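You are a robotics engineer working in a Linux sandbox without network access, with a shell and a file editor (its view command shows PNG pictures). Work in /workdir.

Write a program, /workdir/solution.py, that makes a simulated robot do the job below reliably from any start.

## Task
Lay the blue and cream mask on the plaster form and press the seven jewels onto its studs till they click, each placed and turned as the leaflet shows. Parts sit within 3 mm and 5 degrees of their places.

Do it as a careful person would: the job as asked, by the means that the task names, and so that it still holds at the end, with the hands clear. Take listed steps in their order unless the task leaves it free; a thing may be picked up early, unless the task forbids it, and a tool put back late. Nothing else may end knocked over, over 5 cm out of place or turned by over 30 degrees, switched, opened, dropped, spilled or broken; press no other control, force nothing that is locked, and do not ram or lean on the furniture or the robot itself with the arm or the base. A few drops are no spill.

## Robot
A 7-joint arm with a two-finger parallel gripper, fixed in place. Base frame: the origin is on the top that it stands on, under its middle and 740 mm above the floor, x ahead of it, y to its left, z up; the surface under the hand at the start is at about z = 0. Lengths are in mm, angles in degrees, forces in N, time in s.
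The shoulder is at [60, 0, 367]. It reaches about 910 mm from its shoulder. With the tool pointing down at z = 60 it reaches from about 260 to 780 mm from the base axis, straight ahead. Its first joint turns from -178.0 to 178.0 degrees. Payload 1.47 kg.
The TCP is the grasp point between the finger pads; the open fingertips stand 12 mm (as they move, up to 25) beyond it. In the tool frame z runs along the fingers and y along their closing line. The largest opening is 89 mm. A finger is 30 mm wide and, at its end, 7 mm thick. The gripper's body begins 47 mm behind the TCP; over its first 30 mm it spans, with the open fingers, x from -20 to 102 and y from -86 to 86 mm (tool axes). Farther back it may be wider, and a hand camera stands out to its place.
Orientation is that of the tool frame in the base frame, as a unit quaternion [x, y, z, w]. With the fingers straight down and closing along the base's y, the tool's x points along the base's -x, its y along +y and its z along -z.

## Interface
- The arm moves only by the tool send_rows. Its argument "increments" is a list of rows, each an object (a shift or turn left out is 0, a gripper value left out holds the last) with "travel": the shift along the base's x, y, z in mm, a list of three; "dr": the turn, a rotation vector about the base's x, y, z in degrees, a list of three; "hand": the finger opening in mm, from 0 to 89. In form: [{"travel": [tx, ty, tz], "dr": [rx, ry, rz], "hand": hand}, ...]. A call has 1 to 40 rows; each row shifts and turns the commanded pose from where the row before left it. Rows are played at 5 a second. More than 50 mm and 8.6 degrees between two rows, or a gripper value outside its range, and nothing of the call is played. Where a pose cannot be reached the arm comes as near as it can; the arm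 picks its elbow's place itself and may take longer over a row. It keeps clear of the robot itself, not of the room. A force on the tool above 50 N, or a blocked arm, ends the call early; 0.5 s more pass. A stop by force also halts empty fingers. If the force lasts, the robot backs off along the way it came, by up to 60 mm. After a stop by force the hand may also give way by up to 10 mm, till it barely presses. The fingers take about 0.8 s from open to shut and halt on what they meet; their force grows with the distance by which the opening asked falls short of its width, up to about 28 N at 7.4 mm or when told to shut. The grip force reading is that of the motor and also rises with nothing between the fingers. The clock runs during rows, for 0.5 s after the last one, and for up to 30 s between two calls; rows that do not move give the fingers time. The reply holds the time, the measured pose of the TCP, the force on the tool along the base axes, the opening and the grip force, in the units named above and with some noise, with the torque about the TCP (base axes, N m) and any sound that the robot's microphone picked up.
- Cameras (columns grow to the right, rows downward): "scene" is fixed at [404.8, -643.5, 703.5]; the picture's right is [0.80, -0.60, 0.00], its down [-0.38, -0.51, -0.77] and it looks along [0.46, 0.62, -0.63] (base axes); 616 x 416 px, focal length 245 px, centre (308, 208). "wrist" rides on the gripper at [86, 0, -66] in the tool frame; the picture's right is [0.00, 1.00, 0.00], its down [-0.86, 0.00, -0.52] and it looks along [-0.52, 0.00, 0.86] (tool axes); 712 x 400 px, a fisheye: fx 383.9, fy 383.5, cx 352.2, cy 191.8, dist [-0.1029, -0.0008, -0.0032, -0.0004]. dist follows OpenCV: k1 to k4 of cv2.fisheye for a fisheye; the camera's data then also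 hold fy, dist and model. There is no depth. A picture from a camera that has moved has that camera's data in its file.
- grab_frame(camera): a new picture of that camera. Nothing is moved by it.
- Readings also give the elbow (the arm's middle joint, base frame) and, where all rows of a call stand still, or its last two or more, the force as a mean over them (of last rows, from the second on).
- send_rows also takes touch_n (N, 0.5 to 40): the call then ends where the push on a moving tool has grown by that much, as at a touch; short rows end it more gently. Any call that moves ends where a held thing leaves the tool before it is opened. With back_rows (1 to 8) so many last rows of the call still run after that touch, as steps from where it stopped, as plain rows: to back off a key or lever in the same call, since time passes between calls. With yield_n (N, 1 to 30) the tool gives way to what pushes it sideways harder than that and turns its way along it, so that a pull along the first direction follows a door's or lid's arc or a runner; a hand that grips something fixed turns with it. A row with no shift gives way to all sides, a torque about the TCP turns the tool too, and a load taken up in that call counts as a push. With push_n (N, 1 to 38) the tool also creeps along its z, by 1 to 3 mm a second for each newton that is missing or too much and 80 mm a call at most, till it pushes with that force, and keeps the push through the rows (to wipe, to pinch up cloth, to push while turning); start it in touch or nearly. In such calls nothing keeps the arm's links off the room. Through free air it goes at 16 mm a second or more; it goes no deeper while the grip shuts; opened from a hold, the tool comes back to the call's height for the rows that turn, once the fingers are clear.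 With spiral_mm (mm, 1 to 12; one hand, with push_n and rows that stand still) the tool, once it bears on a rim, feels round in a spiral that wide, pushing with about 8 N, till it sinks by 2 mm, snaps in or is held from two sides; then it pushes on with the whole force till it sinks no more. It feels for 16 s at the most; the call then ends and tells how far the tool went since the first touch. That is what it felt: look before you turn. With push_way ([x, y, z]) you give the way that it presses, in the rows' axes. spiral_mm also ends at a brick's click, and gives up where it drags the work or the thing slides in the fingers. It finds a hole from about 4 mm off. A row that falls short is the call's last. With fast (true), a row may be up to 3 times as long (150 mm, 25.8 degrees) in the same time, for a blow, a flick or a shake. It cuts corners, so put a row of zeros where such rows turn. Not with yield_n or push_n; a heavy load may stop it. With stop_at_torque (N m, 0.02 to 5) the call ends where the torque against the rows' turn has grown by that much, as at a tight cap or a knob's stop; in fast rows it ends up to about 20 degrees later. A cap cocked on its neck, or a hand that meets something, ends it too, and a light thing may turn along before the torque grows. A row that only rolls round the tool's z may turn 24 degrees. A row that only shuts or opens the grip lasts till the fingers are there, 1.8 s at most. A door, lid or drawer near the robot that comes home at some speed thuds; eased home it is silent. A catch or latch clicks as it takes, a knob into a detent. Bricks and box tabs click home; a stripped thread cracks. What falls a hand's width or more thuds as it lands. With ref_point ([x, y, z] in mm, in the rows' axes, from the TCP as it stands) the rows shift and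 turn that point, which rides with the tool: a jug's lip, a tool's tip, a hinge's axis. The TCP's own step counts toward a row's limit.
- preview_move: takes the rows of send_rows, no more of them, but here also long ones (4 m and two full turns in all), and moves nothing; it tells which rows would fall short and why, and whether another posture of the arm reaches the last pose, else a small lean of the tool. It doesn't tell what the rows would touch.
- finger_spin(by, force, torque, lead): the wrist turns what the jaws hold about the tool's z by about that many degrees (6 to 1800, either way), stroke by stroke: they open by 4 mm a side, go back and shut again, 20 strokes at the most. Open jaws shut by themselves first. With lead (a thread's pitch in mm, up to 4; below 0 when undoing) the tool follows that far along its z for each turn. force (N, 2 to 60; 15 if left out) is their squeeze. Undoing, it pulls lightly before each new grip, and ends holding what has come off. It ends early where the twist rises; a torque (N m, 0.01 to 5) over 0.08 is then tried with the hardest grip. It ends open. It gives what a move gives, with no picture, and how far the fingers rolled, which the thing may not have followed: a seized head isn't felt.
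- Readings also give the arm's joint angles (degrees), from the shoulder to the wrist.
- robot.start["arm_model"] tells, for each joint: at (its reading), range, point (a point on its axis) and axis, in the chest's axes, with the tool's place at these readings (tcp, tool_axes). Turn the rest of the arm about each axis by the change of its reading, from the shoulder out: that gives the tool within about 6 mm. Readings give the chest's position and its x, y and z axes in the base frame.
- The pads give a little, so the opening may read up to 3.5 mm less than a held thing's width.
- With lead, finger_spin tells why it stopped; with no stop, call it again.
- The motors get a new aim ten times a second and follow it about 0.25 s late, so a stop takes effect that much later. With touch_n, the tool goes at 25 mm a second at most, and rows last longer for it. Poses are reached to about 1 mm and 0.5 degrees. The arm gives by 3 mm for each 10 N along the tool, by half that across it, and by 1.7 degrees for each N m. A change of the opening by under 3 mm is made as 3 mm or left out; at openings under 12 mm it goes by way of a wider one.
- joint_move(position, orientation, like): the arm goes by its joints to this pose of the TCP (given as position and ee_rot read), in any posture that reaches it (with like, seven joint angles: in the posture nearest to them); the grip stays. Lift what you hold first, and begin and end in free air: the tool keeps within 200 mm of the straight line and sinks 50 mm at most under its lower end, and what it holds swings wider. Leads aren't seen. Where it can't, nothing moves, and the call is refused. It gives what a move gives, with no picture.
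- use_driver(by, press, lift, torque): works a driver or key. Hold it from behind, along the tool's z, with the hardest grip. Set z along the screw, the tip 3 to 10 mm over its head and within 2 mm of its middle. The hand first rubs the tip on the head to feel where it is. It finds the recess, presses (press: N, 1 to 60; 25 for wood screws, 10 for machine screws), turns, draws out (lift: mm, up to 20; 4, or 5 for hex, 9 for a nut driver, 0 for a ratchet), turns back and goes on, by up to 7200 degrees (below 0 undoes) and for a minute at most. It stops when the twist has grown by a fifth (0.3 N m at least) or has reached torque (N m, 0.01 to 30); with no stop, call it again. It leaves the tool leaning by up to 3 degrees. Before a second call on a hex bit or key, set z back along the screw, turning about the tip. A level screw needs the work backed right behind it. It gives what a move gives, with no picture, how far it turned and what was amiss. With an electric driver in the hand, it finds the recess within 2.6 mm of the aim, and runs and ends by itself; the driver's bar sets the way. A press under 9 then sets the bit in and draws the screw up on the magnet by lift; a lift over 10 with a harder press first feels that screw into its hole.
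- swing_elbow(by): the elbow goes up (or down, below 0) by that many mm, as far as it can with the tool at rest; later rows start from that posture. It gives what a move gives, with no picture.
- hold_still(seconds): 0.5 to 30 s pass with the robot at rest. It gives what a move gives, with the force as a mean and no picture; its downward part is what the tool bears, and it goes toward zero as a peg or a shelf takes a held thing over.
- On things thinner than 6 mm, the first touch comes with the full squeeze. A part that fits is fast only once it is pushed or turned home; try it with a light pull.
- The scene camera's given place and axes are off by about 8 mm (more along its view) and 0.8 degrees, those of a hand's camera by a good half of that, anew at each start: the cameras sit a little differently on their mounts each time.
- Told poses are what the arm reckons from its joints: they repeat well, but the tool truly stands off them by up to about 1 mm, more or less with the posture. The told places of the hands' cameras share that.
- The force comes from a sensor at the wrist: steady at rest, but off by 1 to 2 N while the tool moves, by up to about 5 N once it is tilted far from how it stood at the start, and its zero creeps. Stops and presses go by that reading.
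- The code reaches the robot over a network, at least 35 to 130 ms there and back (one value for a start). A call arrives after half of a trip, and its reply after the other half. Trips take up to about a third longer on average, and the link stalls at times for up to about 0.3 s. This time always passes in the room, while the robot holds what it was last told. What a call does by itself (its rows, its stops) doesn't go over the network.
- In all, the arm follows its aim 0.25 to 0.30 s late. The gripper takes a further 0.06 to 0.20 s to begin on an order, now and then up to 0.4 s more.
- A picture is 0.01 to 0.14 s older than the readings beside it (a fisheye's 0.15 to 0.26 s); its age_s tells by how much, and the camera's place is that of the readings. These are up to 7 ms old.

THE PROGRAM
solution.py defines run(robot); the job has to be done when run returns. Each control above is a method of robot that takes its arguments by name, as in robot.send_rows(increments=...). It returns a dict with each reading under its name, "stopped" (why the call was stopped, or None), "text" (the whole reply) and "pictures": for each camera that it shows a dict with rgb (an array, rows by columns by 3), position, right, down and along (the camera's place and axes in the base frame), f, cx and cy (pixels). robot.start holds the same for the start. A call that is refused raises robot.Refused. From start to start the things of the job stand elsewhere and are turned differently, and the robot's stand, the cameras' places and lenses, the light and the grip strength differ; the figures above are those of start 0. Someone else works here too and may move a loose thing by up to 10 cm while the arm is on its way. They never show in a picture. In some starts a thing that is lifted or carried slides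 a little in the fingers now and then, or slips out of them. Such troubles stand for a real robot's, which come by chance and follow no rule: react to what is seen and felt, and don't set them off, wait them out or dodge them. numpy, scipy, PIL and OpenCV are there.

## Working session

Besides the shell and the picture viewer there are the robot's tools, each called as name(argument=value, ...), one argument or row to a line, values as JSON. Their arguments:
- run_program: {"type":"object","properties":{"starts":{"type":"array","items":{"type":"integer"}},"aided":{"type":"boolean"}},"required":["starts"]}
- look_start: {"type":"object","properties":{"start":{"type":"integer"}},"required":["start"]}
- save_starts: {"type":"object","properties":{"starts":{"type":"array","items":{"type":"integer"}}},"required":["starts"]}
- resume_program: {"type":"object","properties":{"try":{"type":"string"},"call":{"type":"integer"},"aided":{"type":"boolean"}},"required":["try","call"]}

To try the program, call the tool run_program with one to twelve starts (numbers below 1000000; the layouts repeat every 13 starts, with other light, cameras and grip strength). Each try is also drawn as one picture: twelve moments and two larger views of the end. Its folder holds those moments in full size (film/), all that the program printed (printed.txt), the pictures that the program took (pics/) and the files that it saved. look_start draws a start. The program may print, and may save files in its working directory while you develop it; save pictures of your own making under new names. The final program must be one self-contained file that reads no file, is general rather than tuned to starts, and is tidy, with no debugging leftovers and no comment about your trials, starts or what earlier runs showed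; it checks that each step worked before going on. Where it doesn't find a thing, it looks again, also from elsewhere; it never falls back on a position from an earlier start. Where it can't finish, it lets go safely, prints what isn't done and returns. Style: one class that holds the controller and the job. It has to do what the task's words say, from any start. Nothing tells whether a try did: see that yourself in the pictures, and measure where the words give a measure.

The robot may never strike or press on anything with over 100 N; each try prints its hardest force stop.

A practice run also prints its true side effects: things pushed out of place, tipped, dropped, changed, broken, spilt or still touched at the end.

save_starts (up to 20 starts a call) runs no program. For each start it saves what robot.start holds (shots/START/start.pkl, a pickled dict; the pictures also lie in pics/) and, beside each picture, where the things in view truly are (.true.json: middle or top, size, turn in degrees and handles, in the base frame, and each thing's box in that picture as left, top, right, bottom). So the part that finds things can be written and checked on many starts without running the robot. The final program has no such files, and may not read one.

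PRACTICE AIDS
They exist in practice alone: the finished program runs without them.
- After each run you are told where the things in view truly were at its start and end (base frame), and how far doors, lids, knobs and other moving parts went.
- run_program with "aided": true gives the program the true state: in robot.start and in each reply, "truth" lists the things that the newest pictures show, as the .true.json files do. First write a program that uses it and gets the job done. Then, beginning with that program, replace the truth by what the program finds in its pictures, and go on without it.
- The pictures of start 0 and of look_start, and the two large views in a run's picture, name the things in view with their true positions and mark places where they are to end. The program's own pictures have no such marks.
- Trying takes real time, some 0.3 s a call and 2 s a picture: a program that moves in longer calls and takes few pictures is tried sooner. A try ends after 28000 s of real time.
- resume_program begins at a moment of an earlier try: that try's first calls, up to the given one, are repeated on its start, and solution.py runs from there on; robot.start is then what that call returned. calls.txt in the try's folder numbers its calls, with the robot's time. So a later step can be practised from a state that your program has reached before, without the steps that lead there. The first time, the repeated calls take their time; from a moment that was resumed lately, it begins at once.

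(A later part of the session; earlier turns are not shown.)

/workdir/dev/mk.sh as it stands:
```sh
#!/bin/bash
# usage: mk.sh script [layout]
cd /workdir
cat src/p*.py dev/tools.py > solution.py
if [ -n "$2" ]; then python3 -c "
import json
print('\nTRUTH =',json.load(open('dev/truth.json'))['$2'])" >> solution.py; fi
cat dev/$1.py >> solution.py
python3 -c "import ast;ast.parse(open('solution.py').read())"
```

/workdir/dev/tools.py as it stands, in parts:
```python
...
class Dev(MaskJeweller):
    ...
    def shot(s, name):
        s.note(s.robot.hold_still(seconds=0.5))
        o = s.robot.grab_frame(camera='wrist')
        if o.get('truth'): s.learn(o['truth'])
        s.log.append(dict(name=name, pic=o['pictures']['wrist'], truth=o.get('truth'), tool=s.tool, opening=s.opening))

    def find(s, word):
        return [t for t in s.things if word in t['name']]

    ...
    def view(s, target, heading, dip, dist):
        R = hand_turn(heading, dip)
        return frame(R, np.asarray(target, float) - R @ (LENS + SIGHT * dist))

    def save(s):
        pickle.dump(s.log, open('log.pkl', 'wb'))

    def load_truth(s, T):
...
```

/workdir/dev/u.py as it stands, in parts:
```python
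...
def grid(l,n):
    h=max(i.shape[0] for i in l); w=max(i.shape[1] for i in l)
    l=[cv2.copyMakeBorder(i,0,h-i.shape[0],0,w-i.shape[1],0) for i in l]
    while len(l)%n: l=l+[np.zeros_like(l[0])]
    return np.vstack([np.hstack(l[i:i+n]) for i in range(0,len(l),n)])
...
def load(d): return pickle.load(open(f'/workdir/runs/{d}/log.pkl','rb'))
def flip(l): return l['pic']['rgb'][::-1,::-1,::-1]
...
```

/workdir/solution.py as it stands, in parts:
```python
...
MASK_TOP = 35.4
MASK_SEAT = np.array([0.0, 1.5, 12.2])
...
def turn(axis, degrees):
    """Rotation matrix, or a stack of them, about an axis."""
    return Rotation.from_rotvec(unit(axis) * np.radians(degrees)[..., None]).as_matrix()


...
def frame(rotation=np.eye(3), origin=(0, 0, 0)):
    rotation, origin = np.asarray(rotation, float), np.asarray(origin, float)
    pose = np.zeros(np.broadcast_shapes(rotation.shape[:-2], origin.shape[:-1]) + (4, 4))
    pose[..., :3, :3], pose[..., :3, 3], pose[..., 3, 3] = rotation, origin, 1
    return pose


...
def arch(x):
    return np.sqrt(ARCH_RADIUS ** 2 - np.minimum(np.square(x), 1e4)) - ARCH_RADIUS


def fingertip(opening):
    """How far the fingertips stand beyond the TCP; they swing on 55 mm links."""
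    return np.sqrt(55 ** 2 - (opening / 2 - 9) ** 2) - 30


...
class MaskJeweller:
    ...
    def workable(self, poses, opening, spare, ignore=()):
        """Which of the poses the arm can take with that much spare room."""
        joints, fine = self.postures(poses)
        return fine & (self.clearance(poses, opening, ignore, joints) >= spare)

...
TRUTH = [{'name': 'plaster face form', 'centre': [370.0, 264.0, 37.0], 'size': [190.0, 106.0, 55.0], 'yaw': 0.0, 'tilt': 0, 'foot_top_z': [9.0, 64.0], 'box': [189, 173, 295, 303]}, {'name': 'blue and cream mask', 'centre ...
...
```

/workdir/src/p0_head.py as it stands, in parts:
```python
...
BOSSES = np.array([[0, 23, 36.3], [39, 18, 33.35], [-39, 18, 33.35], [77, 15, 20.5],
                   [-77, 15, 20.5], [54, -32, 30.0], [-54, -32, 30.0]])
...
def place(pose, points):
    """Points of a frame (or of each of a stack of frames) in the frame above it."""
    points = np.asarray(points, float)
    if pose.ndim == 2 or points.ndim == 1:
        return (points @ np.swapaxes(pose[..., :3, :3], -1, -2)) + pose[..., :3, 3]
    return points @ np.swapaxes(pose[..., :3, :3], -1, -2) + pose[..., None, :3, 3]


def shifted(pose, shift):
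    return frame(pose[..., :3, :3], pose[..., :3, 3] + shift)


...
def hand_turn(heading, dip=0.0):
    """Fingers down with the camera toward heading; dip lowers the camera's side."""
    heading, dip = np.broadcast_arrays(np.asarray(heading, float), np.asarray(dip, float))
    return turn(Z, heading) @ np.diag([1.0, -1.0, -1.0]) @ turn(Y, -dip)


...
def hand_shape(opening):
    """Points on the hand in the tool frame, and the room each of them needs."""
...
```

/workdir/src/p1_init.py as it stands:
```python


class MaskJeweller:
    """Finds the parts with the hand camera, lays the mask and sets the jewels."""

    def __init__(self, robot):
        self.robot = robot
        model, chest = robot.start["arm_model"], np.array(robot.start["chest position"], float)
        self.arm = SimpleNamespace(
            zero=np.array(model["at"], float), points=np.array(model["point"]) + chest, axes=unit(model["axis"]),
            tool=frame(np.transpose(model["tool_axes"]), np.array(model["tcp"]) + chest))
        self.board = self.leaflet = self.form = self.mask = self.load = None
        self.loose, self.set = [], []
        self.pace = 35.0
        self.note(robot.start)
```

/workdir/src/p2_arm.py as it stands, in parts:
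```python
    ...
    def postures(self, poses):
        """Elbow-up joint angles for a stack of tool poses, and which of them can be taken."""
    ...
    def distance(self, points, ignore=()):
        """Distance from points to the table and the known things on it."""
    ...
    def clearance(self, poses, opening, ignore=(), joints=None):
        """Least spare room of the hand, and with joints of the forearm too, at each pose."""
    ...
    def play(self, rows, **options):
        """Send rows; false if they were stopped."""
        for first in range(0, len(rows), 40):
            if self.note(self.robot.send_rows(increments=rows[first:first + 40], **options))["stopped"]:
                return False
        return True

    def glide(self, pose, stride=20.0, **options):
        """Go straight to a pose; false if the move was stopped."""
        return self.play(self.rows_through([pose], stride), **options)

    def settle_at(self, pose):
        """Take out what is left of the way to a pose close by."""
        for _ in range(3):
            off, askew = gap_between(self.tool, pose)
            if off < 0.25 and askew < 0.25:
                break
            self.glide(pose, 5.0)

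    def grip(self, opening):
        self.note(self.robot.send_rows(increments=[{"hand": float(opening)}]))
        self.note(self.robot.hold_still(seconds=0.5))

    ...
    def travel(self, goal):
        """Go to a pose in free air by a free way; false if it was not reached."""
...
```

```bash
cd /workdir && head -c 2500 runs/010_start11/printed.txt; python3 - <<'E'
from dev.u import *
L=load('010_start11'); print([l['name'] for l in L])
cv2.imwrite('pics/a.png',grid([flip(L[i]) for i in (0,1,2,4,5,6,7,8)],2))
E
```

```text
(array([[ 26.81,  25.7 ,   0.  , 144.44,   0.  ,   9.85,  69.81],
       [ 39.02,  23.59,   0.  , 132.92,   0.  ,  23.48,  39.59]]), array([ True,  True]))
True
down t 82.8 pos [403.5, 173.5, 37.0] F [-0.2, 0.1, 0.3] T [-0.01, -0.04, 0.0] w 34.4 0.1 stop None {}
grip t 86.2 pos [403.7, 173.6, 37.2] F [-0.3, 0.1, 0.4] T [-0.02, -0.04, 0.0] w 16.7 27.8 stop None {}
[{'name': 'green pointed jewel', 'centre': [404.0, 174.0, 16.0], 'size': [28.0, 17.0, 14.0], 'yaw': 137.0, 'tilt': 0, 'foot_top_z': [9.0, 23.0]}]
[{'name': 'green pointed jewel', 'centre': [404.0, 175.0, 56.0], 'size': [28.0, 17.0, 14.0], 'yaw': 137.0, 'tilt': 0, 'foot_top_z': [49.0, 63.0]}]
True
[{'name': 'green pointed jewel', 'centre': [408.0, 283.0, 69.0], 'size': [28.0, 17.0, 14.0], 'yaw': 179.0, 'tilt': 1, 'foot_top_z': [63.0, 76.0]}] [408.83 282.87  56.49]
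0 [-0.83  0.53  5.41] [0.0, 0.1, 0.0] [-0.02, -0.01, 0.0] 
1 [-0.83  0.53  5.41] [0.1, 0.0, 0.2] [-0.01, 0.0, 0.0] 
2 [-0.53  0.43  4.71] [0.6, 0.1, 0.9] [-0.01, -0.03, 0.0] 
3 [0.07 0.53 4.11] [1.5, 0.2, 0.7] [0.03, -0.1, 0.0] 
4 [-0.03  0.53  4.11] [1.9, 0.3, 0.7] [0.02, -0.09, 0.0] 
5 [0.07 0.33 3.61] [1.9, 1.6, 0.9] [0.07, -0.08, 0.0] 
6 [-0.13  0.33  2.51] [0.6, 0.4, 1.9] [0.02, -0.06, 0.0] 
7 [-0.03  0.33  2.51] [-0.3, -0.1, 3.3] [0.02, -0.06, -0.01] 
8 [-0.03  0.23  2.41] [-0.4, 0.4, 4.7] [0.06, -0.09, -0.01] 
9 [0.07 0.13 2.41] [-0.1, 0.5, 4.7] [0.03, -0.06, 0.0] 
10 [0.17 0.63 2.41] [-0.2, -0.9, 6.9] [-0.01, -0.05, -0.01] 
11 [0.37 0.63 2.41] [-0.7, 0.1, 6.9] [0.03, -0.03, 0.0] 
12 [0.77 0.93 2.41] [-0.3, -0.6, 8.6] [0.02, -0.04, -0.01] 
13 [0.77 1.03 2.41] [-0.2, -0.4, 8.6] [-0.01, -0.03, -0.01] 
14 [0.87 1.03 2.41] [-1.2, -1.5, 11.2] [-0.03, 0.0, -0.01] 
15 [0.97 1.03 2.41] [-2.1, -2.4, 13.5] [-0.03, 0.02, -0.01] 
16 [1.07 1.13 2.41] [-1.8, -2.2, 13.4] [-0.04, 0.03, -0.01] 
17 [1.27 1.13 2.31] [-2.9, -3.0, 15.8] [-0.07, 0.04, -0.01] 
18 [1.27 1.13 2.31] [-2.7, -2.9, 15.9] [-0.07, 0.04, 0.0] 
19 [1.17 1.03 2.61] [-3.1, -2.2, 17.5] [-0.05, 0.03, 0.0] 
20 [1.27 1.03 2.51] [-4.0, -2.7, 19.8] [-0.08, 0.06, 0.0] 
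21 [1.27 1.13 2.51] [-3.9, -2.6, 19.7] [-0.08, 0.05, -0.01] 
22 [1.37 1.23 2.51] [-4.8, -3.4, 22.2] [-0.09, 0.08, 0.0] 
23 [1.47 1.23 2.51] [-4.8, -3.3, 21.9] [-0.09, 0.05, -0.01] 
24 [1.57 1.33 2.51] [-5.7, -4.1, 24.6] [-0.11, 0.1, -0.01] 
25 [1.57 1.43 2.51] [-5.7, -3.9, 24.3] [-0.13, 0.08, 0.0] 
dict_keys(['stopped', 'text', 'time', 'position', 'ee_rot', 'contact_force', 'mean force', 'ft_torque', 'gripper_width', 'grippe['pre', 'down', 'grip', 'lift', 'hover', 'hover2', 'pressed', 'open', 'away']
```

View /workdir/pics/a.png

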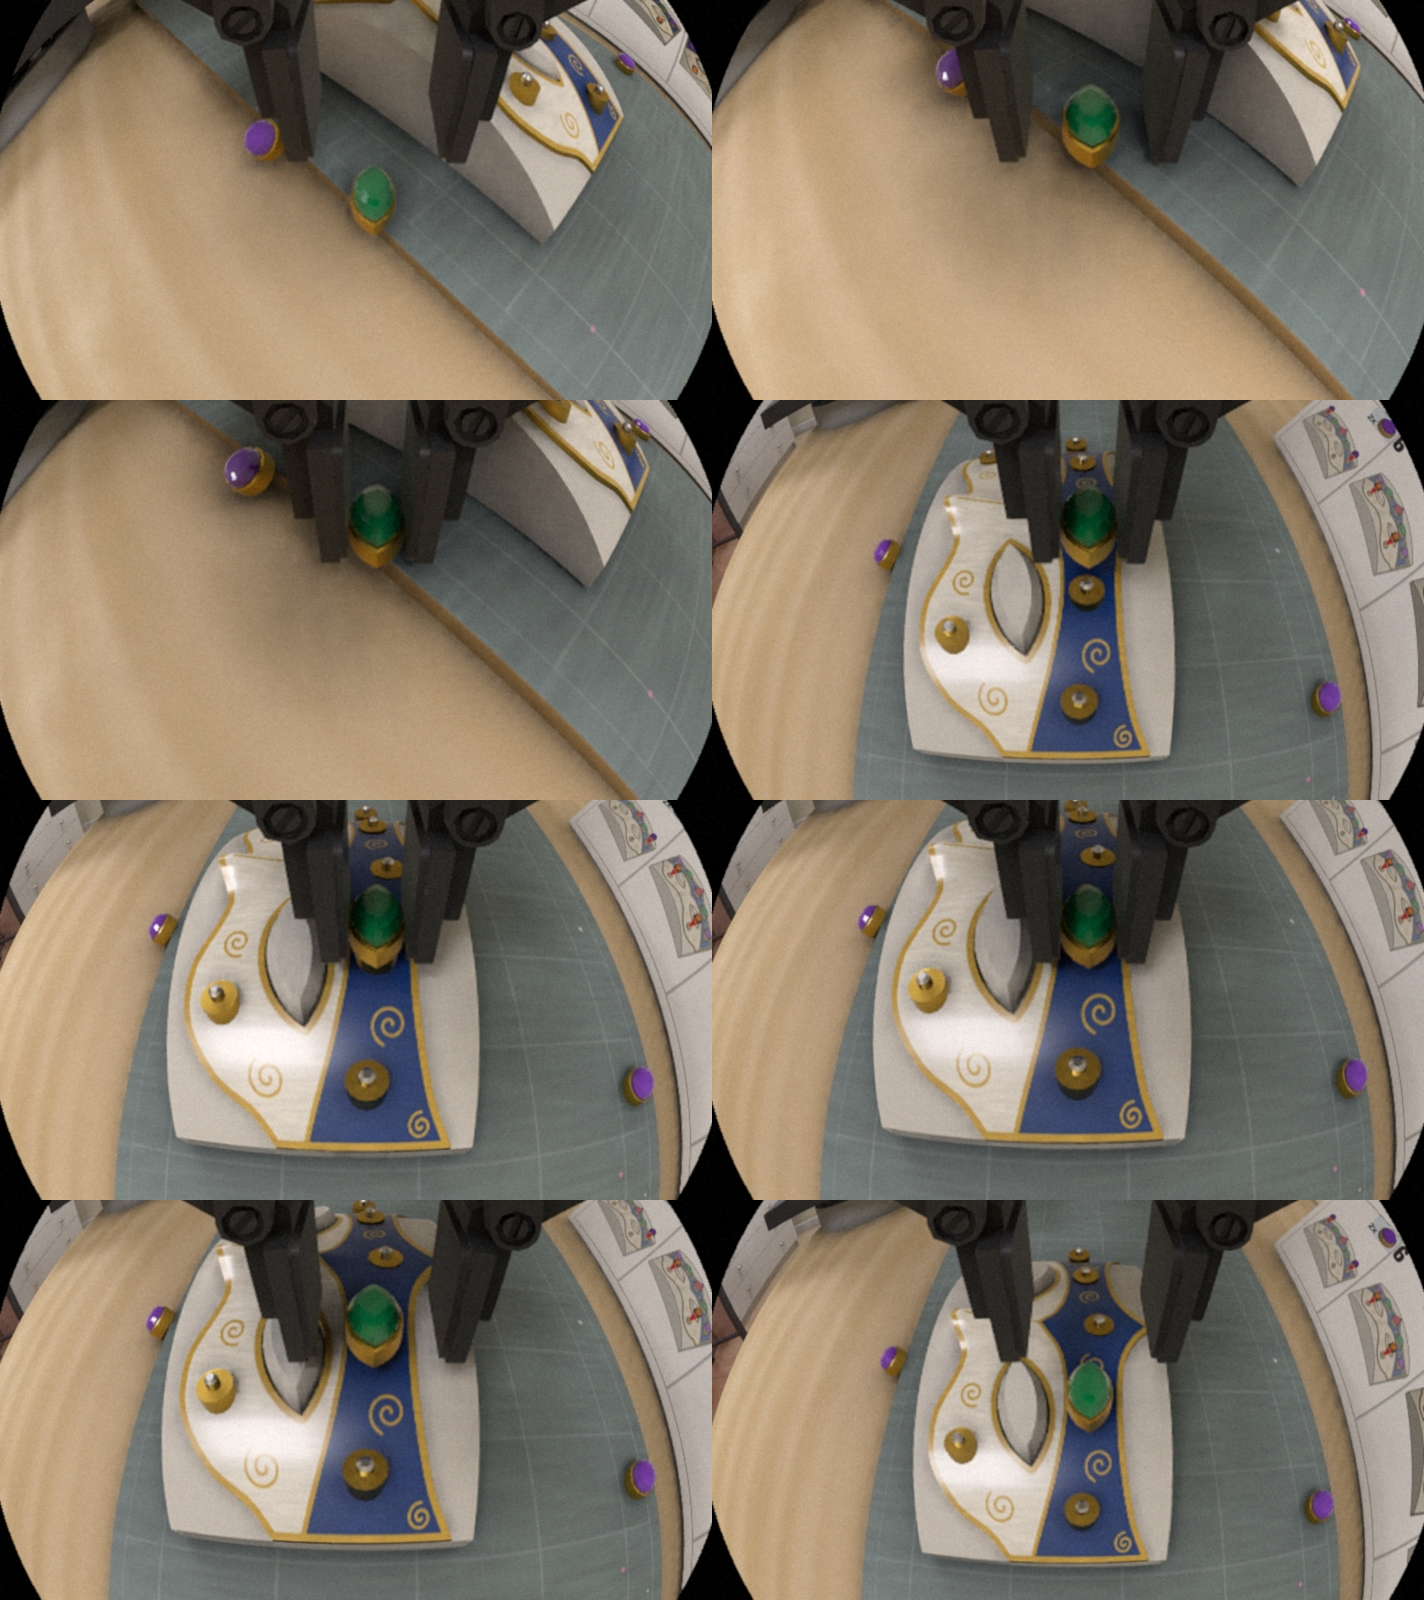

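```bash
cd /workdir && sed -n 1,200p runs/010_start11/calls.txt | awk '{printf "%s|", $0}' | cut -c1-3500; cat > dev/x3.py <<'E'


def run(robot):
    s = Dev(robot)
    try:
        a = s.tool[:3, 3].copy()
        def say(t):
            r = s.reply; print(t, r['time'], s.tool[:3, 3] - a, r['contact_force'], r['ft_torque'], r['stopped'], [l for l in r['text'].split('\n') if 'click' in l or 'sound' in l], [k for k in r if 'sound' in k])
        say('start')
        s.play([{'travel': [0, 0, -1.0]}] * 8, touch_n=4); say('touch')
        for f in (10, 20, 26, 32, 38, 38):
            s.play([{}] * 6, push_n=f, yield_n=1); say('push%d' % f)
        print(s.reply['text'][:600])
        s.shot('pressed'); print(s.find('green'), s.find('form'))
        s.play([{}] * 6, push_n=1, yield_n=1); say('relax')
        for i in range(5):
            s.play([{'travel': [0, 0, 0.6]}, {}, {}]); say('pull')
        print(s.find('green'), s.find('mask'))
    finally:
        s.save()
E
python3 - <<'E'
p='/workdir/src/p1_init.py'; s=open(p).read()
E
dev/mk.sh x3 11
```

```text
1 2.6 s send_rows|2 3.4 s send_rows|3 4.2 s send_rows|4 5.0 s send_rows|5 6.0 s hold_still|6 6.1 s grab_frame|7 8.3 s send_rows|8 9.1 s send_rows|9 10.1 s send_rows|10 10.8 s send_rows|11 11.9 s hold_still|12 12.0 s grab_frame|13 13.8 s send_rows|14 14.8 s hold_still|15 15.9 s hold_still|16 15.9 s grab_frame|17 18.1 s send_rows|18 19.2 s hold_still|19 19.2 s grab_frame|20 22.3 s send_rows|21 23.0 s send_rows|22 23.8 s send_rows|23 24.6 s send_rows|24 25.7 s hold_still|25 25.7 s grab_frame|26 27.5 s send_rows|27 28.6 s hold_still|28 28.6 s grab_frame|29 29.7 s send_rows|30 30.8 s hold_still|31 30.8 s grab_frame|32 32.0 s send_rows|33 33.1 s hold_still|34 34.1 s hold_still|35 34.2 s grab_frame|36 36.4 s send_rows|37 42.6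 s send_rows|38 43.4 s send_rows|39 44.2 s send_rows|40 45.0 s send_rows|41 46.0 s hold_still|42 46.1 s grab_frame|43 49.9 s send_rows|44 50.7 s send_rows|45 51.5 s send_rows|46 52.2 s send_rows|47 53.3 s hold_still|48 53.4 s grab_frame|49 59.2 s send_rows|50 60.0 s send_rows|51 60.8 s send_rows|52 61.5 s send_rows|53 62.6 s hold_still|54 62.7 s grab_frame|55 66.1 s send_rows|56 66.9 s send_rows|57 67.6 s send_rows|58 68.4 s send_rows|59 69.5 s hold_still|60 70.9 s send_rows|61 71.9 s hold_still|62 75.2 s send_rows|63 75.9 s send_rows|64 76.7 s send_rows|65 77.5 s send_rows|66 78.6 s hold_still|67 78.6 s grab_frame|68 80.4 s send_rows|69 81.2 s send_rows|70 82.0 s send_rows|71 82.8 s send_rows|72 83.8 s hold_still|73 83.9 s grab_frame|74 85.1 s send_rows|75 86.2 s hold_still|76 87.2 s hold_still|77 87.3 s grab_frame|78 89.1 s send_rows|79 90.1 s hold_still|80 90.2 s grab_frame|81 92.4 s send_rows|82 93.2 s send_rows|83 94.0 s send_rows|84 94.8 s send_rows|85 95.8 s hold_still|86 95.9 s grab_frame|87 97.5 s send_rows|88 98.3 s send_rows|89 99.0 s send_rows|90 99.8 s send_rows|91 100.9 s hold_still|92 100.9 s grab_frame|93 102.1 s send_rows|94 103.3 s send_rows|95 104.5 s send_rows|96 105.7 s send_rows|97 106.8 s send_rows|98 108.0 s send_rows|99 109.2 s send_rows|100 110.4 s send_rows|101 111.6 s send_rows|102 112.8 s send_rows|103 114.0 s send_rows|104 115.1 s send_rows|105 116.3 s send_rows|106 117.5 s send_rows|107 118.7 s send_rows|108 119.8 s send_rows|109 121.0 s send_rows|110 122.2 s send_rows|111 123.4 s send_rows|112 124.6 s send_rows|113 125.8 s send_rows|114 126.9 s send_rows|115 128.1 s send_rows|116 129.3 s send_rows|117 130.5 s send_rows|118 131.7 s send_rows|119 132.8 s hold_still|120 132.8 s grab_frame|121 134.2 s send_rows|122 135.8 s send_rows|123 136.9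 s hold_still|124 137.9 s hold_still|125 138.0 s grab_frame|126 139.6 s send_rows|127 140.6 s hold_still|128 140.7 s grab_frame|
```

resume_program(
  try="010_start11",
  call=91,
  aided=true,
)

```text
start 11: the program ran to its end; ended at 122 s after 15 calls; force stops 0; side effects: jw navette2 is still touched; picture: runs/011_start11/film.png
truly, at the start (base frame, mm): plaster face form middle [370.0, 264.0, 37.0], turned 0.0 degrees; blue and cream mask middle [119.0, 356.0, 32.0], turned -14.0 degrees; red teardrop jewel middle [646.0, 410.0, 16.0], turned 11.0 degrees; green pointed jewel middle [753.0, 225.0, 16.0], turned -102.0 degrees; green pointed jewel middle [404.0, 174.0, 16.0], turned 137.0 degrees; purple round jewel middle [346.0, 161.0, 11.0], turned 26.0 degrees; purple round jewel middle [449.0, 412.0, 16.0], turned 76.0 degrees; orange square jewel middle [634.0, 171.0, 16.0], turned -129.0 degrees; orange square jewel middle [601.0, 402.0, 16.0], turned 23.0 degrees; jewel leaflet middle [401.0, 563.0, 133.0], turned -4.0 degrees; jewel project board middle [371.0, 300.0, 5.0], turned 0.0 degrees
truly, at the end (base frame, mm): plaster face form middle [367.0, 261.0, 37.0], turned -1.0 degrees; blue and cream mask middle [367.0, 263.0, 47.0], turned -1.0 degrees; green pointed jewel middle [406.0, 281.0, 66.0], turned 179.0 degrees; purple round jewel middle [346.0, 161.0, 11.0], turned 26.0 degrees; purple round jewel middle [449.0, 412.0, 16.0], turned 76.0 degrees; jewel project board middle [370.0, 300.0, 5.0], turned 0.0 degrees; jewel leaflet middle [401.0, 563.0, 133.0], turned -4.0 degrees
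start 100.9 [0. 0. 0.] [0.0, 0.2, 0.1] [-0.03, -0.01, 0.0] None [] []
touch 102.5 [ 0.8  0.2 -3.7] [0.4, 0.3, 0.7] [-0.02, -0.06, 0.0] stopped in row 6: the force on the tool changed by as much as was asked; the commanded pose now lies on the row's line, as far along as the tool got [] []
push10 104.3 [ 1.7  0.5 -3.8] [-0.8, -0.3, 9.7] [-0.01, -0.04, 0.0] None [] []
push20 106.1 [ 1.7  0.4 -3.9] [-0.8, -0.7, 20.2] [-0.04, 0.02, 0.0] None [] []
push26 107.9 [ 1.7  0.3 -4.1] [-0.6, 0.0, 25.0] [-0.04, 0.02, 0.0] None [] []
push32 109.7 [ 1.6  0.2 -5.1] [-0.1, 0.3, 29.7] [0.0, -0.04, 0.12] None [] []
push38 111.5 [ 1.6  0.2 -5.1] [0.6, 0.0, 36.5] [-0.04, -0.02, 0.05] None [] []
push38 113.2 [ 1.6  0.2 -5.2] [0.5, -0.1, 36.6] [-0.03, -0.04, 0.05] None [] []
time: 113.2
position: [409.5, 283.4, 85.7]
ee_rot: [1.0, -0.004, 0.006, -0.002]
contact_force: [0.5, -0.1, 36.6]
mean force: [0.11, -0.35, 37.92]
ft_torque: [-0.03, -0.04, 0.05]
gripper_width: 16.7
gripper_force: 28.1
joint angles: [34.0, 23.4, 4.6, 133.3, -5.4, 22.7, 43.7]
elbow: [194.0, 95.1, 614.9]
joints allow a turn about the tool's z of: [180.0, -260.0]
chest position: [-0.2, 0.1, 367.0]
chest axes: [[1.0, 0.0, 0.0005], [0.0, 1.0, 0.0003], [-0.0005, -0.0003, 1.0]]
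[{'name': 'green pointed jewel', 'centre': [410.0, 284.0, 64.0], 'size': [28.0, 17.0, 14.0], 'yaw': 179.0, 'tilt': 0, 'foot_top_z': [57.0, 71.0]}] [{'name': 'plaster face form', 'centre': [370.0, 264.0, 37.0], 'size': [190.0, 106.0, 55.0], 'yaw': 0.0, 'tilt': 0, 'foot_top_z': [9.0, 64.0]}]
relax 116.2 [-1.3 -2.4 -4.9] [2.2, 2.1, 1.1] [0.05, -0.04, -0.03] None [] []
pull 117.4 [-1.2 -2.4 -4.9] [2.5, 2.5, 0.6] [0.06, -0.13, -0.03] None [] []
pull 118.6 [-1.2 -2.5 -4.9] [2.5, 2.3, 0.7] [0.07, -0.12, -0.04] None [] []
pull 119.8 [-1.6 -2.8 -4.2] [2.9, 2.7, -0.4] [0.08, -0.08, -0.05] None [] []
pull 120.9 [-1.7 -2.8 -3.8] [2.9, 3.2, -1.0] [0.09, -0.15, -0.05] None [] []
pull 122.1 [-1.5 -2.9 -3.5] [3.1, 3.3, -1.1] [0.08, -0.14, -0.06] None [] []
[{'name': 'green pointed jewel', 'centre': [406.0, 281.0, 66.0], 'size': [28.0, 17.0, 14.0], 'yaw': 179.0, 'tilt': 1, 'foot_top_z': [59.0, 73.0]}] [{'name': 'blue and cream mask', 'centre': [367.0, 263.0, 47.0], 'size': [190.0, 94.0, 47.0], 'yaw': -1.0, 'tilt': 1, 'foot_top_z': [23.0, 72.0]}]
```

```bash
cd /workdir && cat > dev/x3.py <<'E'


def run(robot):
    s = Dev(robot)
    try:
        a = s.tool[:3, 3].copy()
        std = set(s.reply) | {'mean force'}
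        def say(t):
            r = s.reply; print(t, r['time'], s.tool[:3, 3] - a, r['contact_force'], r['ft_torque'], r['stopped'], [l for l in r['text'].split('\n') if l.split(':')[0] not in std and not l.startswith('joints allow')], {k: r[k] for k in r if k not in std and not k.startswith('joints allow')})
        say('start')
        s.play([{'travel': [0, 0, -1.0]}] * 3); say('touch')
        for f in (10, 24, 38):
            s.play([{}] * 8, push_n=f, yield_n=1); say('push%d' % f)
        for f in (27, 17, 9, 3):
            s.play([{}] * 5, push_n=f, yield_n=1); say('push%d' % f)
        s.shot('pressed'); print(s.find('green'), s.find('form'))
        s.grip(26); say('open')
        s.glide(shifted(s.tool, 40 * Z), 8); s.shot('away'); print(s.find('green'), s.find('mask'))
        s.mask = s.form = None
        s.glide(s.view([409, 283, 60], 0, 0, 110), 10); s.shot('close')
    finally:
        s.save()
E
dev/mk.sh x3 11; grep -o -i "sound[^\n]\{0,80\}\|click[^\n]\{0,80\}" -r runs/011_start11/*.txt | head
```

```text
(no output)
```

resume_program(
  try="010_start11",
  call=91,
  aided=true,
)

```text
start 11: the program ran to its end; ended at 124 s after 18 calls; force stops 0; side effects: none; picture: runs/012_start11/film.png
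truly, at the start (base frame, mm): plaster face form middle [370.0, 264.0, 37.0], turned 0.0 degrees; blue and cream mask middle [119.0, 356.0, 32.0], turned -14.0 degrees; red teardrop jewel middle [646.0, 410.0, 16.0], turned 11.0 degrees; green pointed jewel middle [753.0, 225.0, 16.0], turned -102.0 degrees; green pointed jewel middle [404.0, 174.0, 16.0], turned 137.0 degrees; purple round jewel middle [346.0, 161.0, 11.0], turned 26.0 degrees; purple round jewel middle [449.0, 412.0, 16.0], turned 76.0 degrees; orange square jewel middle [634.0, 171.0, 16.0], turned -129.0 degrees; orange square jewel middle [601.0, 402.0, 16.0], turned 23.0 degrees; jewel leaflet middle [401.0, 563.0, 133.0], turned -4.0 degrees; jewel project board middle [371.0, 300.0, 5.0], turned 0.0 degrees
truly, at the end (base frame, mm): plaster face form middle [370.0, 264.0, 37.0], turned 0.0 degrees; blue and cream mask middle [370.0, 266.0, 46.0], turned 0.0 degrees; green pointed jewel middle [409.0, 284.0, 64.0], turned 179.0 degrees; purple round jewel middle [346.0, 161.0, 11.0], turned 26.0 degrees; purple round jewel middle [449.0, 412.0, 16.0], turned 76.0 degrees; jewel project board middle [371.0, 300.0, 5.0], turned 0.0 degrees; jewel leaflet middle [401.0, 563.0, 133.0], turned -4.0 degrees
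start 100.9 [0. 0. 0.] [0.0, 0.2, 0.1] [-0.03, -0.01, 0.0] None [] {}
touch 102.0 [ 0.8  0.2 -2.8] [1.1, 0.1, 0.3] [0.02, -0.03, 0.0] None [] {}
push10 104.2 [ 1.6  0.2 -3.8] [0.0, 0.8, 9.4] [0.04, -0.05, 0.0] None [] {}
push24 106.4 [ 1.8  0.3 -4. ] [-1.6, -0.7, 24.4] [-0.01, 0.05, 0.0] None [] {}
push38 108.6 [ 1.6  0.3 -5.1] [-1.2, -1.2, 38.2] [-0.03, -0.01, 0.05] None ['heard: snap'] {'heard': 'snap'}
push27 110.2 [ 1.4  0.3 -5. ] [0.7, 1.1, 27.7] [0.07, -0.05, 0.0] None [] {}
push17 111.8 [ 1.5  0.2 -5. ] [0.5, 1.2, 17.4] [0.01, -0.07, -0.01] None [] {}
push9 113.3 [ 1.5  0.3 -5. ] [0.3, 0.1, 11.0] [0.05, -0.12, -0.01] None [] {}
push3 114.9 [ 1.4  0.2 -4.9] [1.3, 0.3, 3.9] [0.08, -0.09, -0.01] None [] {}
[{'name': 'green pointed jewel', 'centre': [409.0, 283.0, 64.0], 'size': [28.0, 17.0, 14.0], 'yaw': 179.0, 'tilt': 0, 'foot_top_z': [58.0, 71.0]}] [{'name': 'plaster face form', 'centre': [370.0, 264.0, 37.0], 'size': [190.0, 106.0, 55.0], 'yaw': 0.0, 'tilt': 0, 'foot_top_z': [9.0, 64.0]}]
open 118.3 [ 1.1  0.  -6. ] [-0.2, 0.7, 3.0] [-0.03, -0.02, 0.0] None [] {}
[{'name': 'green pointed jewel', 'centre': [409.0, 284.0, 64.0], 'size': [28.0, 17.0, 14.0], 'yaw': 179.0, 'tilt': 0, 'foot_top_z': [58.0, 71.0]}] [{'name': 'blue and cream mask', 'centre': [370.0, 266.0, 46.0], 'size': [190.0, 94.0, 47.0], 'yaw': 0.0, 'tilt': 0, 'foot_top_z': [23.0, 70.0]}]
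```

```bash
cd /workdir
cat > dev/off.py <<'E'
"""offline: load the program's parts with a fake robot"""
import pickle, glob, json, numpy as np, cv2
np.set_printoptions(suppress=True, linewidth=190, precision=2)
src = ''.join(open(f).read() for f in sorted(glob.glob('/workdir/src/p*.py'))) + open('/workdir/dev/tools.py').read()
open('/tmp/prog.py', 'w').write(src)
import sys; sys.path.insert(0, '/tmp')
from prog import *
from dev.u import grid, up, load
TR = json.load(open('/workdir/dev/truth.json'))
def fake(n=0):
    return Dev(SimpleNamespace(start=pickle.load(open(f'/workdir/shots/{n}/start.pkl', 'rb'))))
E
cat > /tmp/t.py <<'E'
from dev.off import *
for n in range(13):
    s=fake(n); s.load_truth(TR[str(n)]); out=[]
    for fl in (0,180):
      seat=s.form@frame(turn(Z,fl),MASK_SEAT); G=[];lab=[]
      for x in (-52,52):
        for sg in (1,-1):
          for dp in (-20,-10,0,10,20):
            nn=turn(Y,np.sign(x)*(20.3+dp))@Z
            G.append(frame(np.column_stack([np.cross(sg*Y,-nn),sg*Y,-nn]),np.array([x,-8,MASK_TOP+arch(x)])+nn*(fingertip(78)-6))); lab.append((x,sg,dp))
      G=np.array(G); ig=('mask',*s.loose)
      a=s.workable(s.mask@G,89,2,ig)&s.workable(shifted(s.mask@G,40*Z),89,2,ig); b=s.workable(seat@G,89,2,ig+('form',))&s.workable(shifted(seat@G,50*Z),89,2,ig+('form',))
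      out.append([l for l,k in zip(lab,a&b) if k and (abs(l[2])<=0 or (a&b)[2::5].sum()==0)])
    print(n,out)
E
python3 /tmp/t.py 2>&1 || PYTHONPATH=/workdir python3 /tmp/t.py
```

```text
0 [[(-52, 1, 0), (-52, -1, 0)], [(-52, 1, 0), (-52, -1, 0)]]
1 [[(-52, 1, 0), (-52, -1, 0), (52, 1, 0), (52, -1, 0)], [(-52, 1, 0), (-52, -1, 0), (52, 1, 0), (52, -1, 0)]]
2 [[(52, 1, 0)], [(52, -1, 0)]]
3 [[(-52, -1, 0)], [(-52, -1, 0)]]
4 [[(-52, 1, 0), (-52, -1, 0), (52, 1, 0), (52, -1, 0)], [(-52, 1, 0), (-52, -1, 0), (52, 1, 0), (52, -1, 0)]]
5 [[], []]
6 [[(52, -1, 0)], [(-52, 1, 10), (-52, 1, 20), (52, 1, -20), (52, 1, -10), (52, -1, -20), (52, -1, 10)]]
7 [[(52, 1, 0), (52, -1, 0)], [(52, 1, 0), (52, -1, 0)]]
8 [[(52, 1, -20), (52, 1, -10), (52, -1, -20), (52, -1, -10)], [(52, 1, -20), (52, 1, -10), (52, -1, -20), (52, -1, -10)]]
9 [[(52, 1, 0)], [(52, 1, 0)]]
10 [[], []]
11 [[(-52, 1, 0), (-52, -1, 0), (52, 1, 0), (52, -1, 0)], [(-52, 1, 0), (-52, -1, 0), (52, 1, 0), (52, -1, 0)]]
12 [[], []]
```

```bash
cd /workdir && cat > /tmp/t.py <<'E'
from dev.off import *
for n in (5,12,8,6,2):
    s=fake(n); s.load_truth(TR[str(n)]); out=[]
    G=[];lab=[]
    for x in (-52,52):
        for sg in (1,-1):
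          for dp in (-20,0,20):
            nn=turn(Y,np.sign(x)*(20.3+dp))@Z
            G.append(frame(np.column_stack([np.cross(sg*Y,-nn),sg*Y,-nn]),np.array([x,-8,MASK_TOP+arch(x)])+nn*(fingertip(78)-6))); lab.append((x,sg,dp))
    G=np.array(G); ig=('mask',*s.loose)
    J,ok=s.postures(s.mask@G); c=s.clearance(s.mask@G,89,ig); c2=s.clearance(s.mask@G,89,ig,J)
    pts,room=hand_shape(89); d=s.distance(place(s.mask@G,pts),ig)-room
    print(n)
    for i,l in enumerate(lab): print(' ',l,J[i].round(),ok[i],c[i].round(1),c2[i].round(1),pts[d[i].argmin()],place(s.mask@G[i],pts[d[i].argmin()]).round())
E
PYTHONPATH=/workdir python3 /tmp/t.py; python3 - <<'E'
from dev.u import *
L=load('007_start4'); print([l['name'] for l in L])
E
```

```text
['hand', 'hand', 'hand', 'hand', 'hand', 'rig', 'rig', 'rig', 'rig', 'rig']Traceback (most recent call last):
  File "/tmp/t.py", line 1, in <module>
    from dev.off import *
  File "/workdir/dev/off.py", line 2, in <module>
    import pickle, glob, json, numpy as np, cv2
ModuleNotFoundError: No module named 'cv2'
```

look_start(
  start=12,
)

```text
time: 0.0
position: [462.6, 128.5, 268.8]
ee_rot: [0.001, 1.0, 0.0, 0.001]
contact_force: [0.0, 0.0, 0.0]
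ft_torque: [0.0, 0.0, 0.0]
gripper_width: 88.8
gripper_force: 0.1
joint angles: [-73.7, 39.8, 101.0, 129.4, -43.2, 66.7, -129.1]
elbow: [159.9, -158.0, 599.1]
chest position: [-0.1, -0.0, 367.1]
chest axes: [[1.0, -0.0004, 0.0], [0.0004, 1.0, 0.0], [0.0, 0.0, 1.0]]
pictures: runs/013_start12/pics/000_scene.png, runs/013_start12/pics/000_wrist.png
```

```bash
cd /workdir && echo $PYTHONPATH; cat > dev/py <<'E'
#!/bin/bash
cd /workdir; PYTHONPATH=/workdir:$PYTHONPATH python3 "$@"
E
chmod +x dev/py; dev/py /tmp/t.py;  python3 - <<'E'
from dev.u import *
L=load('007_start4')
a=cv2.imread('runs/013_start12/pics/000_scene.png'); b=cv2.imread('runs/013_start12/pics/000_wrist.png')
cv2.imwrite('pics/a.png',grid([a,b]+[l['pic']['rgb'][...,::-1] for l in L[5:9]],2))
E
```

```text
5
  (-52, 1, -20) [112.  15.  -1. 165.  -0.  -0. -75.] True -21.3 -21.3 [ 15.   -69.61 -41.27] [-45. 192.  87.]
  (-52, 1, 0) [128.  18. -11. 155. -47.  21. -23.] True -23.4 -42.5 [ 15.   -69.61 -41.27] [-61. 190.  78.]
  (-52, 1, 20) [141.  27.  -9. 144. -42.  43. -14.] True -24.8 -83.6 [ 15.   -83.83 -71.83] [-92. 173.  88.]
  (-52, -1, -20) [112.  15.  -1. 165.  -0.  -0. 105.] True -21.3 -21.3 [-15.    69.61 -41.27] [-45. 192.  87.]
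  (-52, -1, 0) [128.  18. -11. 155. -47.  21. 157.] True -23.4 -42.6 [-15.    69.61 -41.27] [-61. 190.  78.]
  (-52, -1, 20) [141.  27.  -9. 144. -42.  43. 166.] False -24.8 -83.5 [-15.    83.83 -71.83] [-92. 173.  88.]
  (52, 1, -20) [ 87.  15.   1. 166.   0.  -1. -98.] True -12.3 -12.3 [ 15.   -69.61 -41.27] [ 59. 203.  87.]
  (52, 1, 0) [  71.   17.   11.  157.   56.   20. -159.] True -13.9 -13.9 [-15.   -76.72 -56.55] [112. 201.  93.]
  (52, 1, 20) [  56.   26.   10.  147.   49.   41. -167.] False -12.1 -12.1 [-15.   -76.72 -56.55] [129. 203.  77.]
  (52, -1, -20) [ 87.  15.   1. 166.   0.  -1.  82.] True -12.3 -12.3 [-15.    69.61 -41.27] [ 59. 203.  87.]
  (52, -1, 0) [ 71.  17.  11. 157.  56.  20.  21.] True -13.9 -13.9 [ 15.    76.72 -56.55] [112. 201.  93.]
  (52, -1, 20) [ 56.  26.  10. 147.  49.  41.  13.] True -12.1 -12.1 [ 15.    76.72 -56.55] [129. 203.  77.]
12
  (-52, 1, -20) [ 96.  13.  -1. 171.   1.  -5. -93.] True -21.3 -21.3 [ 15.   -69.61 -41.27] [ 36. 172.  87.]
  (-52, 1, 0) [107.  15.  -7. 161. -75.  19. -13.] True -26.5 -26.5 [ 30. -50. -47.] [  1. 187.  79.]
  (-52, 1, 20) [129.  23.  -9. 155. -62.  38.  -6.] True -37.7 -52.9 [   0.  -42. -250.] [-119.  181.  234.]
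  (-52, -1, -20) [ 96.  13.  -1. 171.   1.  -5.  87.] True -21.3 -21.3 [-15.    69.61 -41.27] [ 36. 172.  87.]
  (-52, -1, 0) [107.  15.  -7. 161. -75.  19. 167.] False -29.3 -29.3 [-22.  50. -47.] [  8. 188.  81.]
  (-52, -1, 20) [129.  23.  -9. 155. -62.  38. 174.] False -37.7 -53.0 [   0.   42. -250.] [-119.  181.  234.]
  (52, 1, -20) [  70.   15.    1.  167.    0.   -1. -116.] True -15.9 -15.9 [ 30. -50. -47.] [122. 202.  93.]
  (52, 1, 0) [  54.   18.   10.  155.   38.   23. -160.] True -4.6 -4.6 [ 30. -50. -47.] [143. 205.  99.]
  (52, 1, 20) [  44.   28.    8.  142.   34.   46. -166.] False 9.0 9.0 [ 15.   -44.5    2.01] [145. 210.  51.]
  (52, -1, -20) [ 70.  15.   1. 167.   0.  -1.  64.] True -14.9 -14.9 [-22.  50. -47.] [130. 203.  93.]
  (52, -1, 0) [ 54.  18.  10. 155.  38.  23.  20.] True 2.9 2.9 [-22.  50. -47.] [151. 206.  97.]
  (52, -1, 20) [ 44.  28.   8. 142.  34.  46.  13.] True 6.4 6.4 [102. -16. -58.] [265. 286.  21.]
8
  (-52, 1, -20) [  40.   12.   -1.  176.    1.  -10. -105.] False -8.0 -8.0 [102. -16. -58.] [129. 177. 103.]
  (-52, 1, 0) [ 45.  12.  -2. 167. -96.  20.  -4.] True -26.5 -26.5 [102. -16. -80.] [110. 192.  85.]
  (-52, 1, 20) [ 76.  20.  -7. 163. -75.  37.   3.] True -24.1 -24.1 [ 33. -50. -80.] [124. 138.  83.]
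  (-52, -1, -20) [ 40.  12.  -1. 176.   1. -10.  75.] False 17.2 11.7 [-15.    76.72 -56.55] [162.  76. 102.]
  (-52, -1, 0) [ 45.  12.  -2. 167. -96.  20. 176.] False -2.6 -2.6 [-55.  17. -76.] [145. 163.  97.]
  (-52, -1, 20) [  76.   20.   -7.  163.  -75.   37. -177.] False -26.9 -26.9 [-55.  17. -98.] [121. 182.  82.]
  (52, 1, -20) [  14.   14.    1.  170.   -0.   -3. -128.] True 24.4 24.4 [-15.    44.5   12.01] [342.  92.  33.]
  (52, 1, 0) [   0.   17.    8.  157.   30.   24. -164.] False 19.4 19.4 [-15.    44.5   12.01] [341.  93.  28.]
  (52, 1, 20) [  -8.   28.    6.  142.   26.   48. -169.] False 5.3 5.3 [-55. -17. -76.] [371.  -7.  65.]
  (52, -1, -20) [ 14.  14.   1. 170.  -0.  -3.  52.] True 24.4 24.4 [15.   44.5  12.01] [289.  21.  33.]
  (52, -1, 0) [  0.  17.   8. 157.  30.  24.  16.] True -3.5 -3.5 [102.  16. -58.] [389. -19.  64.]
  (52, -1, 20) [ -8.  28.   6. 142.  26.  48.  11.] True -42.9 -42.9 [102. -16. -58.] [411.   5.  21.]
6
  (-52, 1, -20) [  -6.   10.   -0.  176.    1.  -12. -105.] False 17.0 14.1 [ 15.   -83.83 -71.83] [156. -19. 117.]
  (-52, 1, 0) [  -1.   10.   -1.  170. -101.   20.    1.] True 8.2 8.2 [ 15.   -83.83 -71.83] [152.   8. 107.]
  (-52, 1, 20) [ 34.  19.  -7. 166. -76.  37.   6.] True 3.9 3.9 [ 15.   -83.83 -71.83] [149.  30.  88.]
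  (-52, -1, -20) [ -6.  10.  -0. 176.   1. -12.  75.] False 17.0 14.1 [-15.    83.83 -71.83] [156. -19. 117.]
  (-52, -1, 0) [  -1.   10.   -1.  170. -101.   20. -179.] False 8.2 8.2 [-15.    83.83 -71.83] [152.   8. 107.]
  (-52, -1, 20) [  34.   19.   -7.  166.  -76.   37. -174.] False 3.9 3.9 [-15.    83.83 -71.83] [149.  30.  88.]
  (52, 1, -20) [ -34.   13.    1.  173.   -1.   -6. -131.] True 24.4 24.4 [-15.    44.5   12.01] [ 301. -134.   33.]
  (52, 1, 0) [ -47.   15.    8.  160.   31.   23. -167.] False 19.4 19.4 [-15.    44.5   12.01] [ 301. -133.   28.]
  (52, 1, 20) [ -56.   27.    6.  145.   24.   47. -171.] False 15.2 15.2 [-15.    44.5   12.01] [ 301. -130.   24.]
  (52, -1, -20) [-34.  13.   1. 173.  -1.  -6.  49.] True 24.4 24.4 [15.   44.5  12.01] [ 213. -147.   33.]
  (52, -1, 0) [-47.  15.   8. 160.  31.  23.  13.] True 16.6 16.6 [102.  16. -80.] [ 257. -254.   85.]
  (52, -1, 20) [-56.  27.   6. 145.  24.  47.   9.] True 3.6 3.6 [ 102.   16. -100.] [ 260. -275.   53.]
2
  (-52, 1, -20) [  89.   13.   -1.  171.    0.   -5. -100.] True -21.3 -21.3 [ 15.   -69.61 -41.27] [ 64. 174.  87.]
  (-52, 1, 0) [ 98.  14.  -6. 161. -84.  19. -13.] True -26.5 -26.5 [ 30. -50. -47.] [ 29. 189.  79.]
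  (-52, 1, 20) [122.  22.  -8. 157. -70.  38.  -4.] True -40.2 -40.2 [  42.  -42. -250.] [-123.  175.  207.]
  (-52, -1, -20) [ 89.  13.  -1. 171.   0.  -5.  80.] True -21.3 -21.3 [-15.    69.61 -41.27] [ 64. 174.  87.]
  (-52, -1, 0) [ 98.  14.  -5. 161. -84.  19. 167.] False -28.3 -28.3 [-22.  50. -47.] [ 37. 190.  81.]
  (-52, -1, 20) [122.  22.  -8. 157. -70.  38. 176.] False -40.2 -40.2 [ -42.   42. -250.] [-123.  175.  207.]
  (52, 1, -20) [  65.   16.    1.  164.    0.    0. -122.] True 2.2 2.2 [ 30. -50. -47.] [150. 206.  93.]
  (52, 1, 0) [  51.   19.    9.  152.   31.   25. -159.] True 19.4 19.4 [-15.    44.5   12.01] [180. 305.  28.]
  (52, 1, 20) [  42.   30.    7.  138.   29.   49. -166.] False 15.2 15.2 [-15.    44.5   12.01] [177. 305.  24.]
  (52, -1, -20) [ 65.  16.   1. 164.   0.   0.  58.] True 10.1 10.1 [-22.  50. -47.] [158. 207.  93.]
  (52, -1, 0) [ 51.  19.   9. 152.  31.  25.  21.] True 19.4 19.4 [15.   44.5  12.01] [192. 217.  28.]
  (52, -1, 20) [ 42.  30.   7. 138.  29.  49.  14.] True 6.4 6.4 [102. -16. -58.] [291. 292.  21.]
```

View /workdir/pics/a.png

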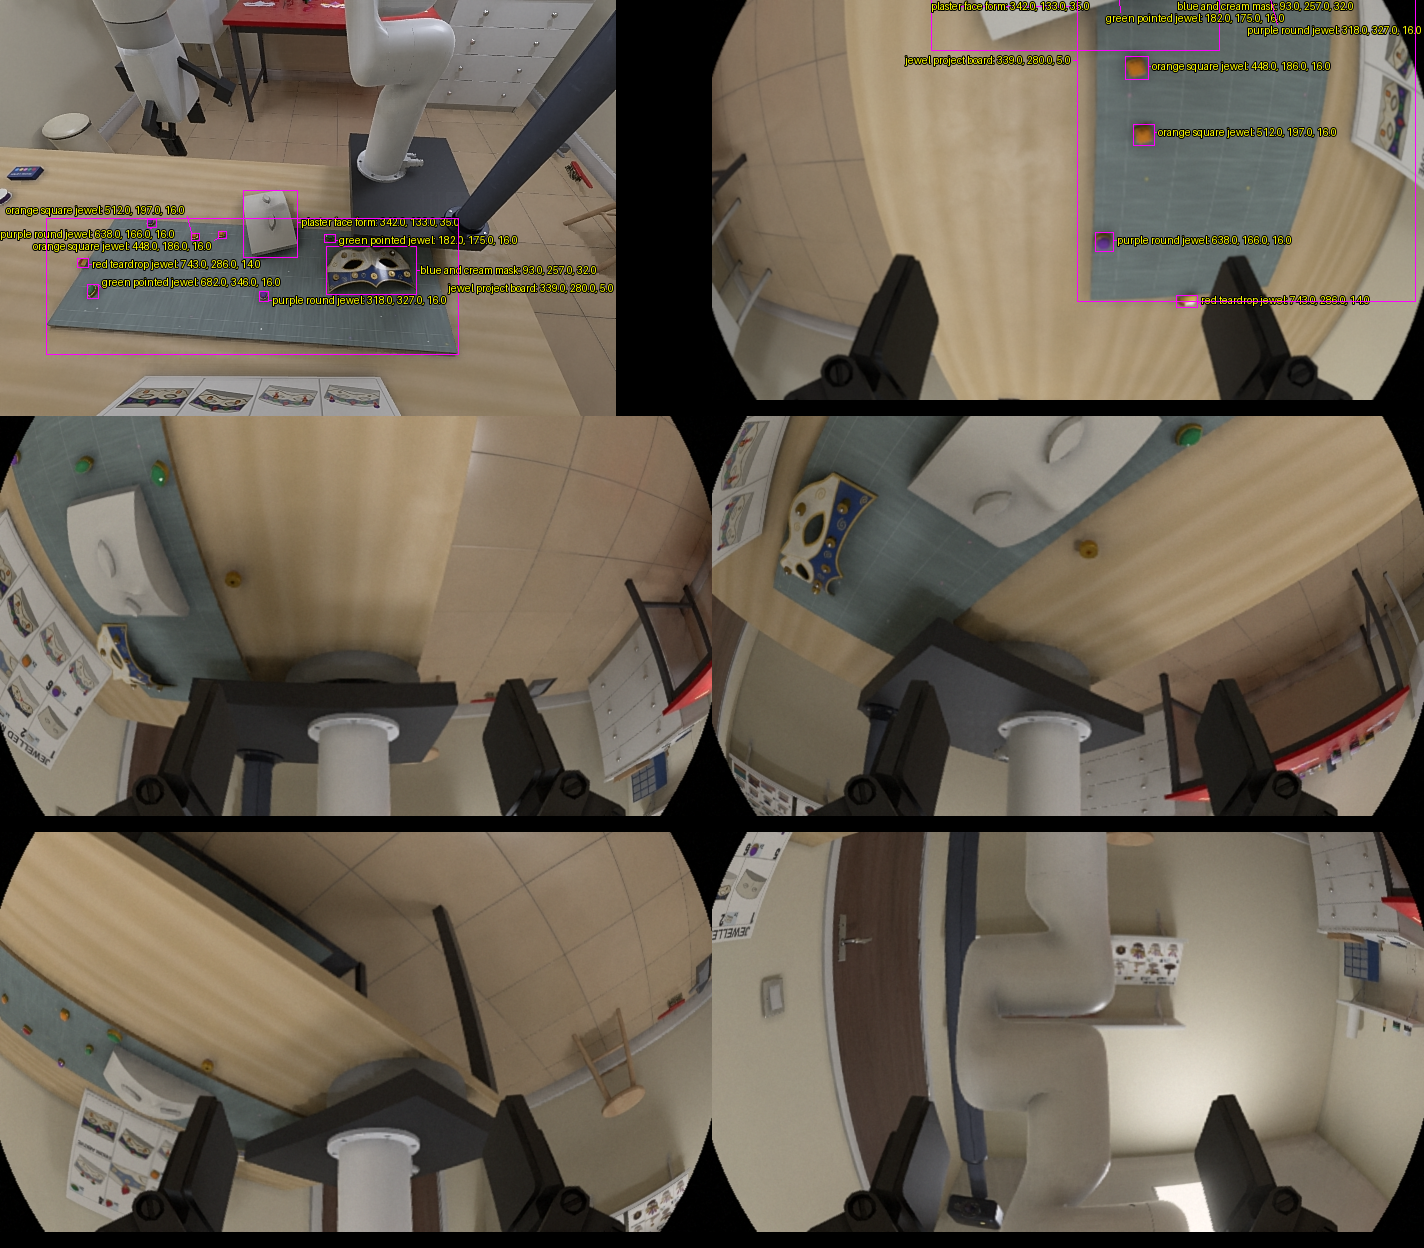

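```bash
cd /workdir && cat > dev/x4.py <<'E'


def run(robot):
    s = Dev(robot)
    try:
        s.load_truth(TRUTH); s.loose = []
        print(s.travel(s.view(place(s.mask, [0, 0, 30]), 90, -20, 220))); s.shot('top'); print(s.find('mask'))
        s.grip(16)
        g = frame(hand_turn(90), BOSSES[0] + [0, 0, 1.5 + fingertip(4)])
        m = s.mask; s.mask = None
        print(s.travel(shifted(m @ g, 30 * Z))); s.shot('pre')
        s.glide(m @ g, 4); s.settle_at(m @ g); s.say('down'); s.shot('down')
        s.grip(0); s.say('grip'); s.shot('grip'); print(s.find('mask'))
        s.glide(shifted(m @ g, 4 * Z), 4); s.shot('lift'); s.say('lift'); print(s.find('mask'))
        s.glide(shifted(m @ g, 25 * Z), 4); s.shot('lift'); s.say('lift'); print(s.find('mask'))
        m2 = frame(turn(Z, -20), [50, 330, 9.3])
        s.glide(shifted(m2 @ g, 25 * Z), 10); s.shot('moved'); print(s.find('mask'))
        s.glide(shifted(m2 @ g, 0 * Z), 5); s.say('set'); s.grip(16); s.shot('set'); print(s.find('mask'))
        s.glide(shifted(m2 @ g, 40 * Z), 10)
    finally:
        s.save()
E
dev/mk.sh x4 5
```

```text
(no output)
```

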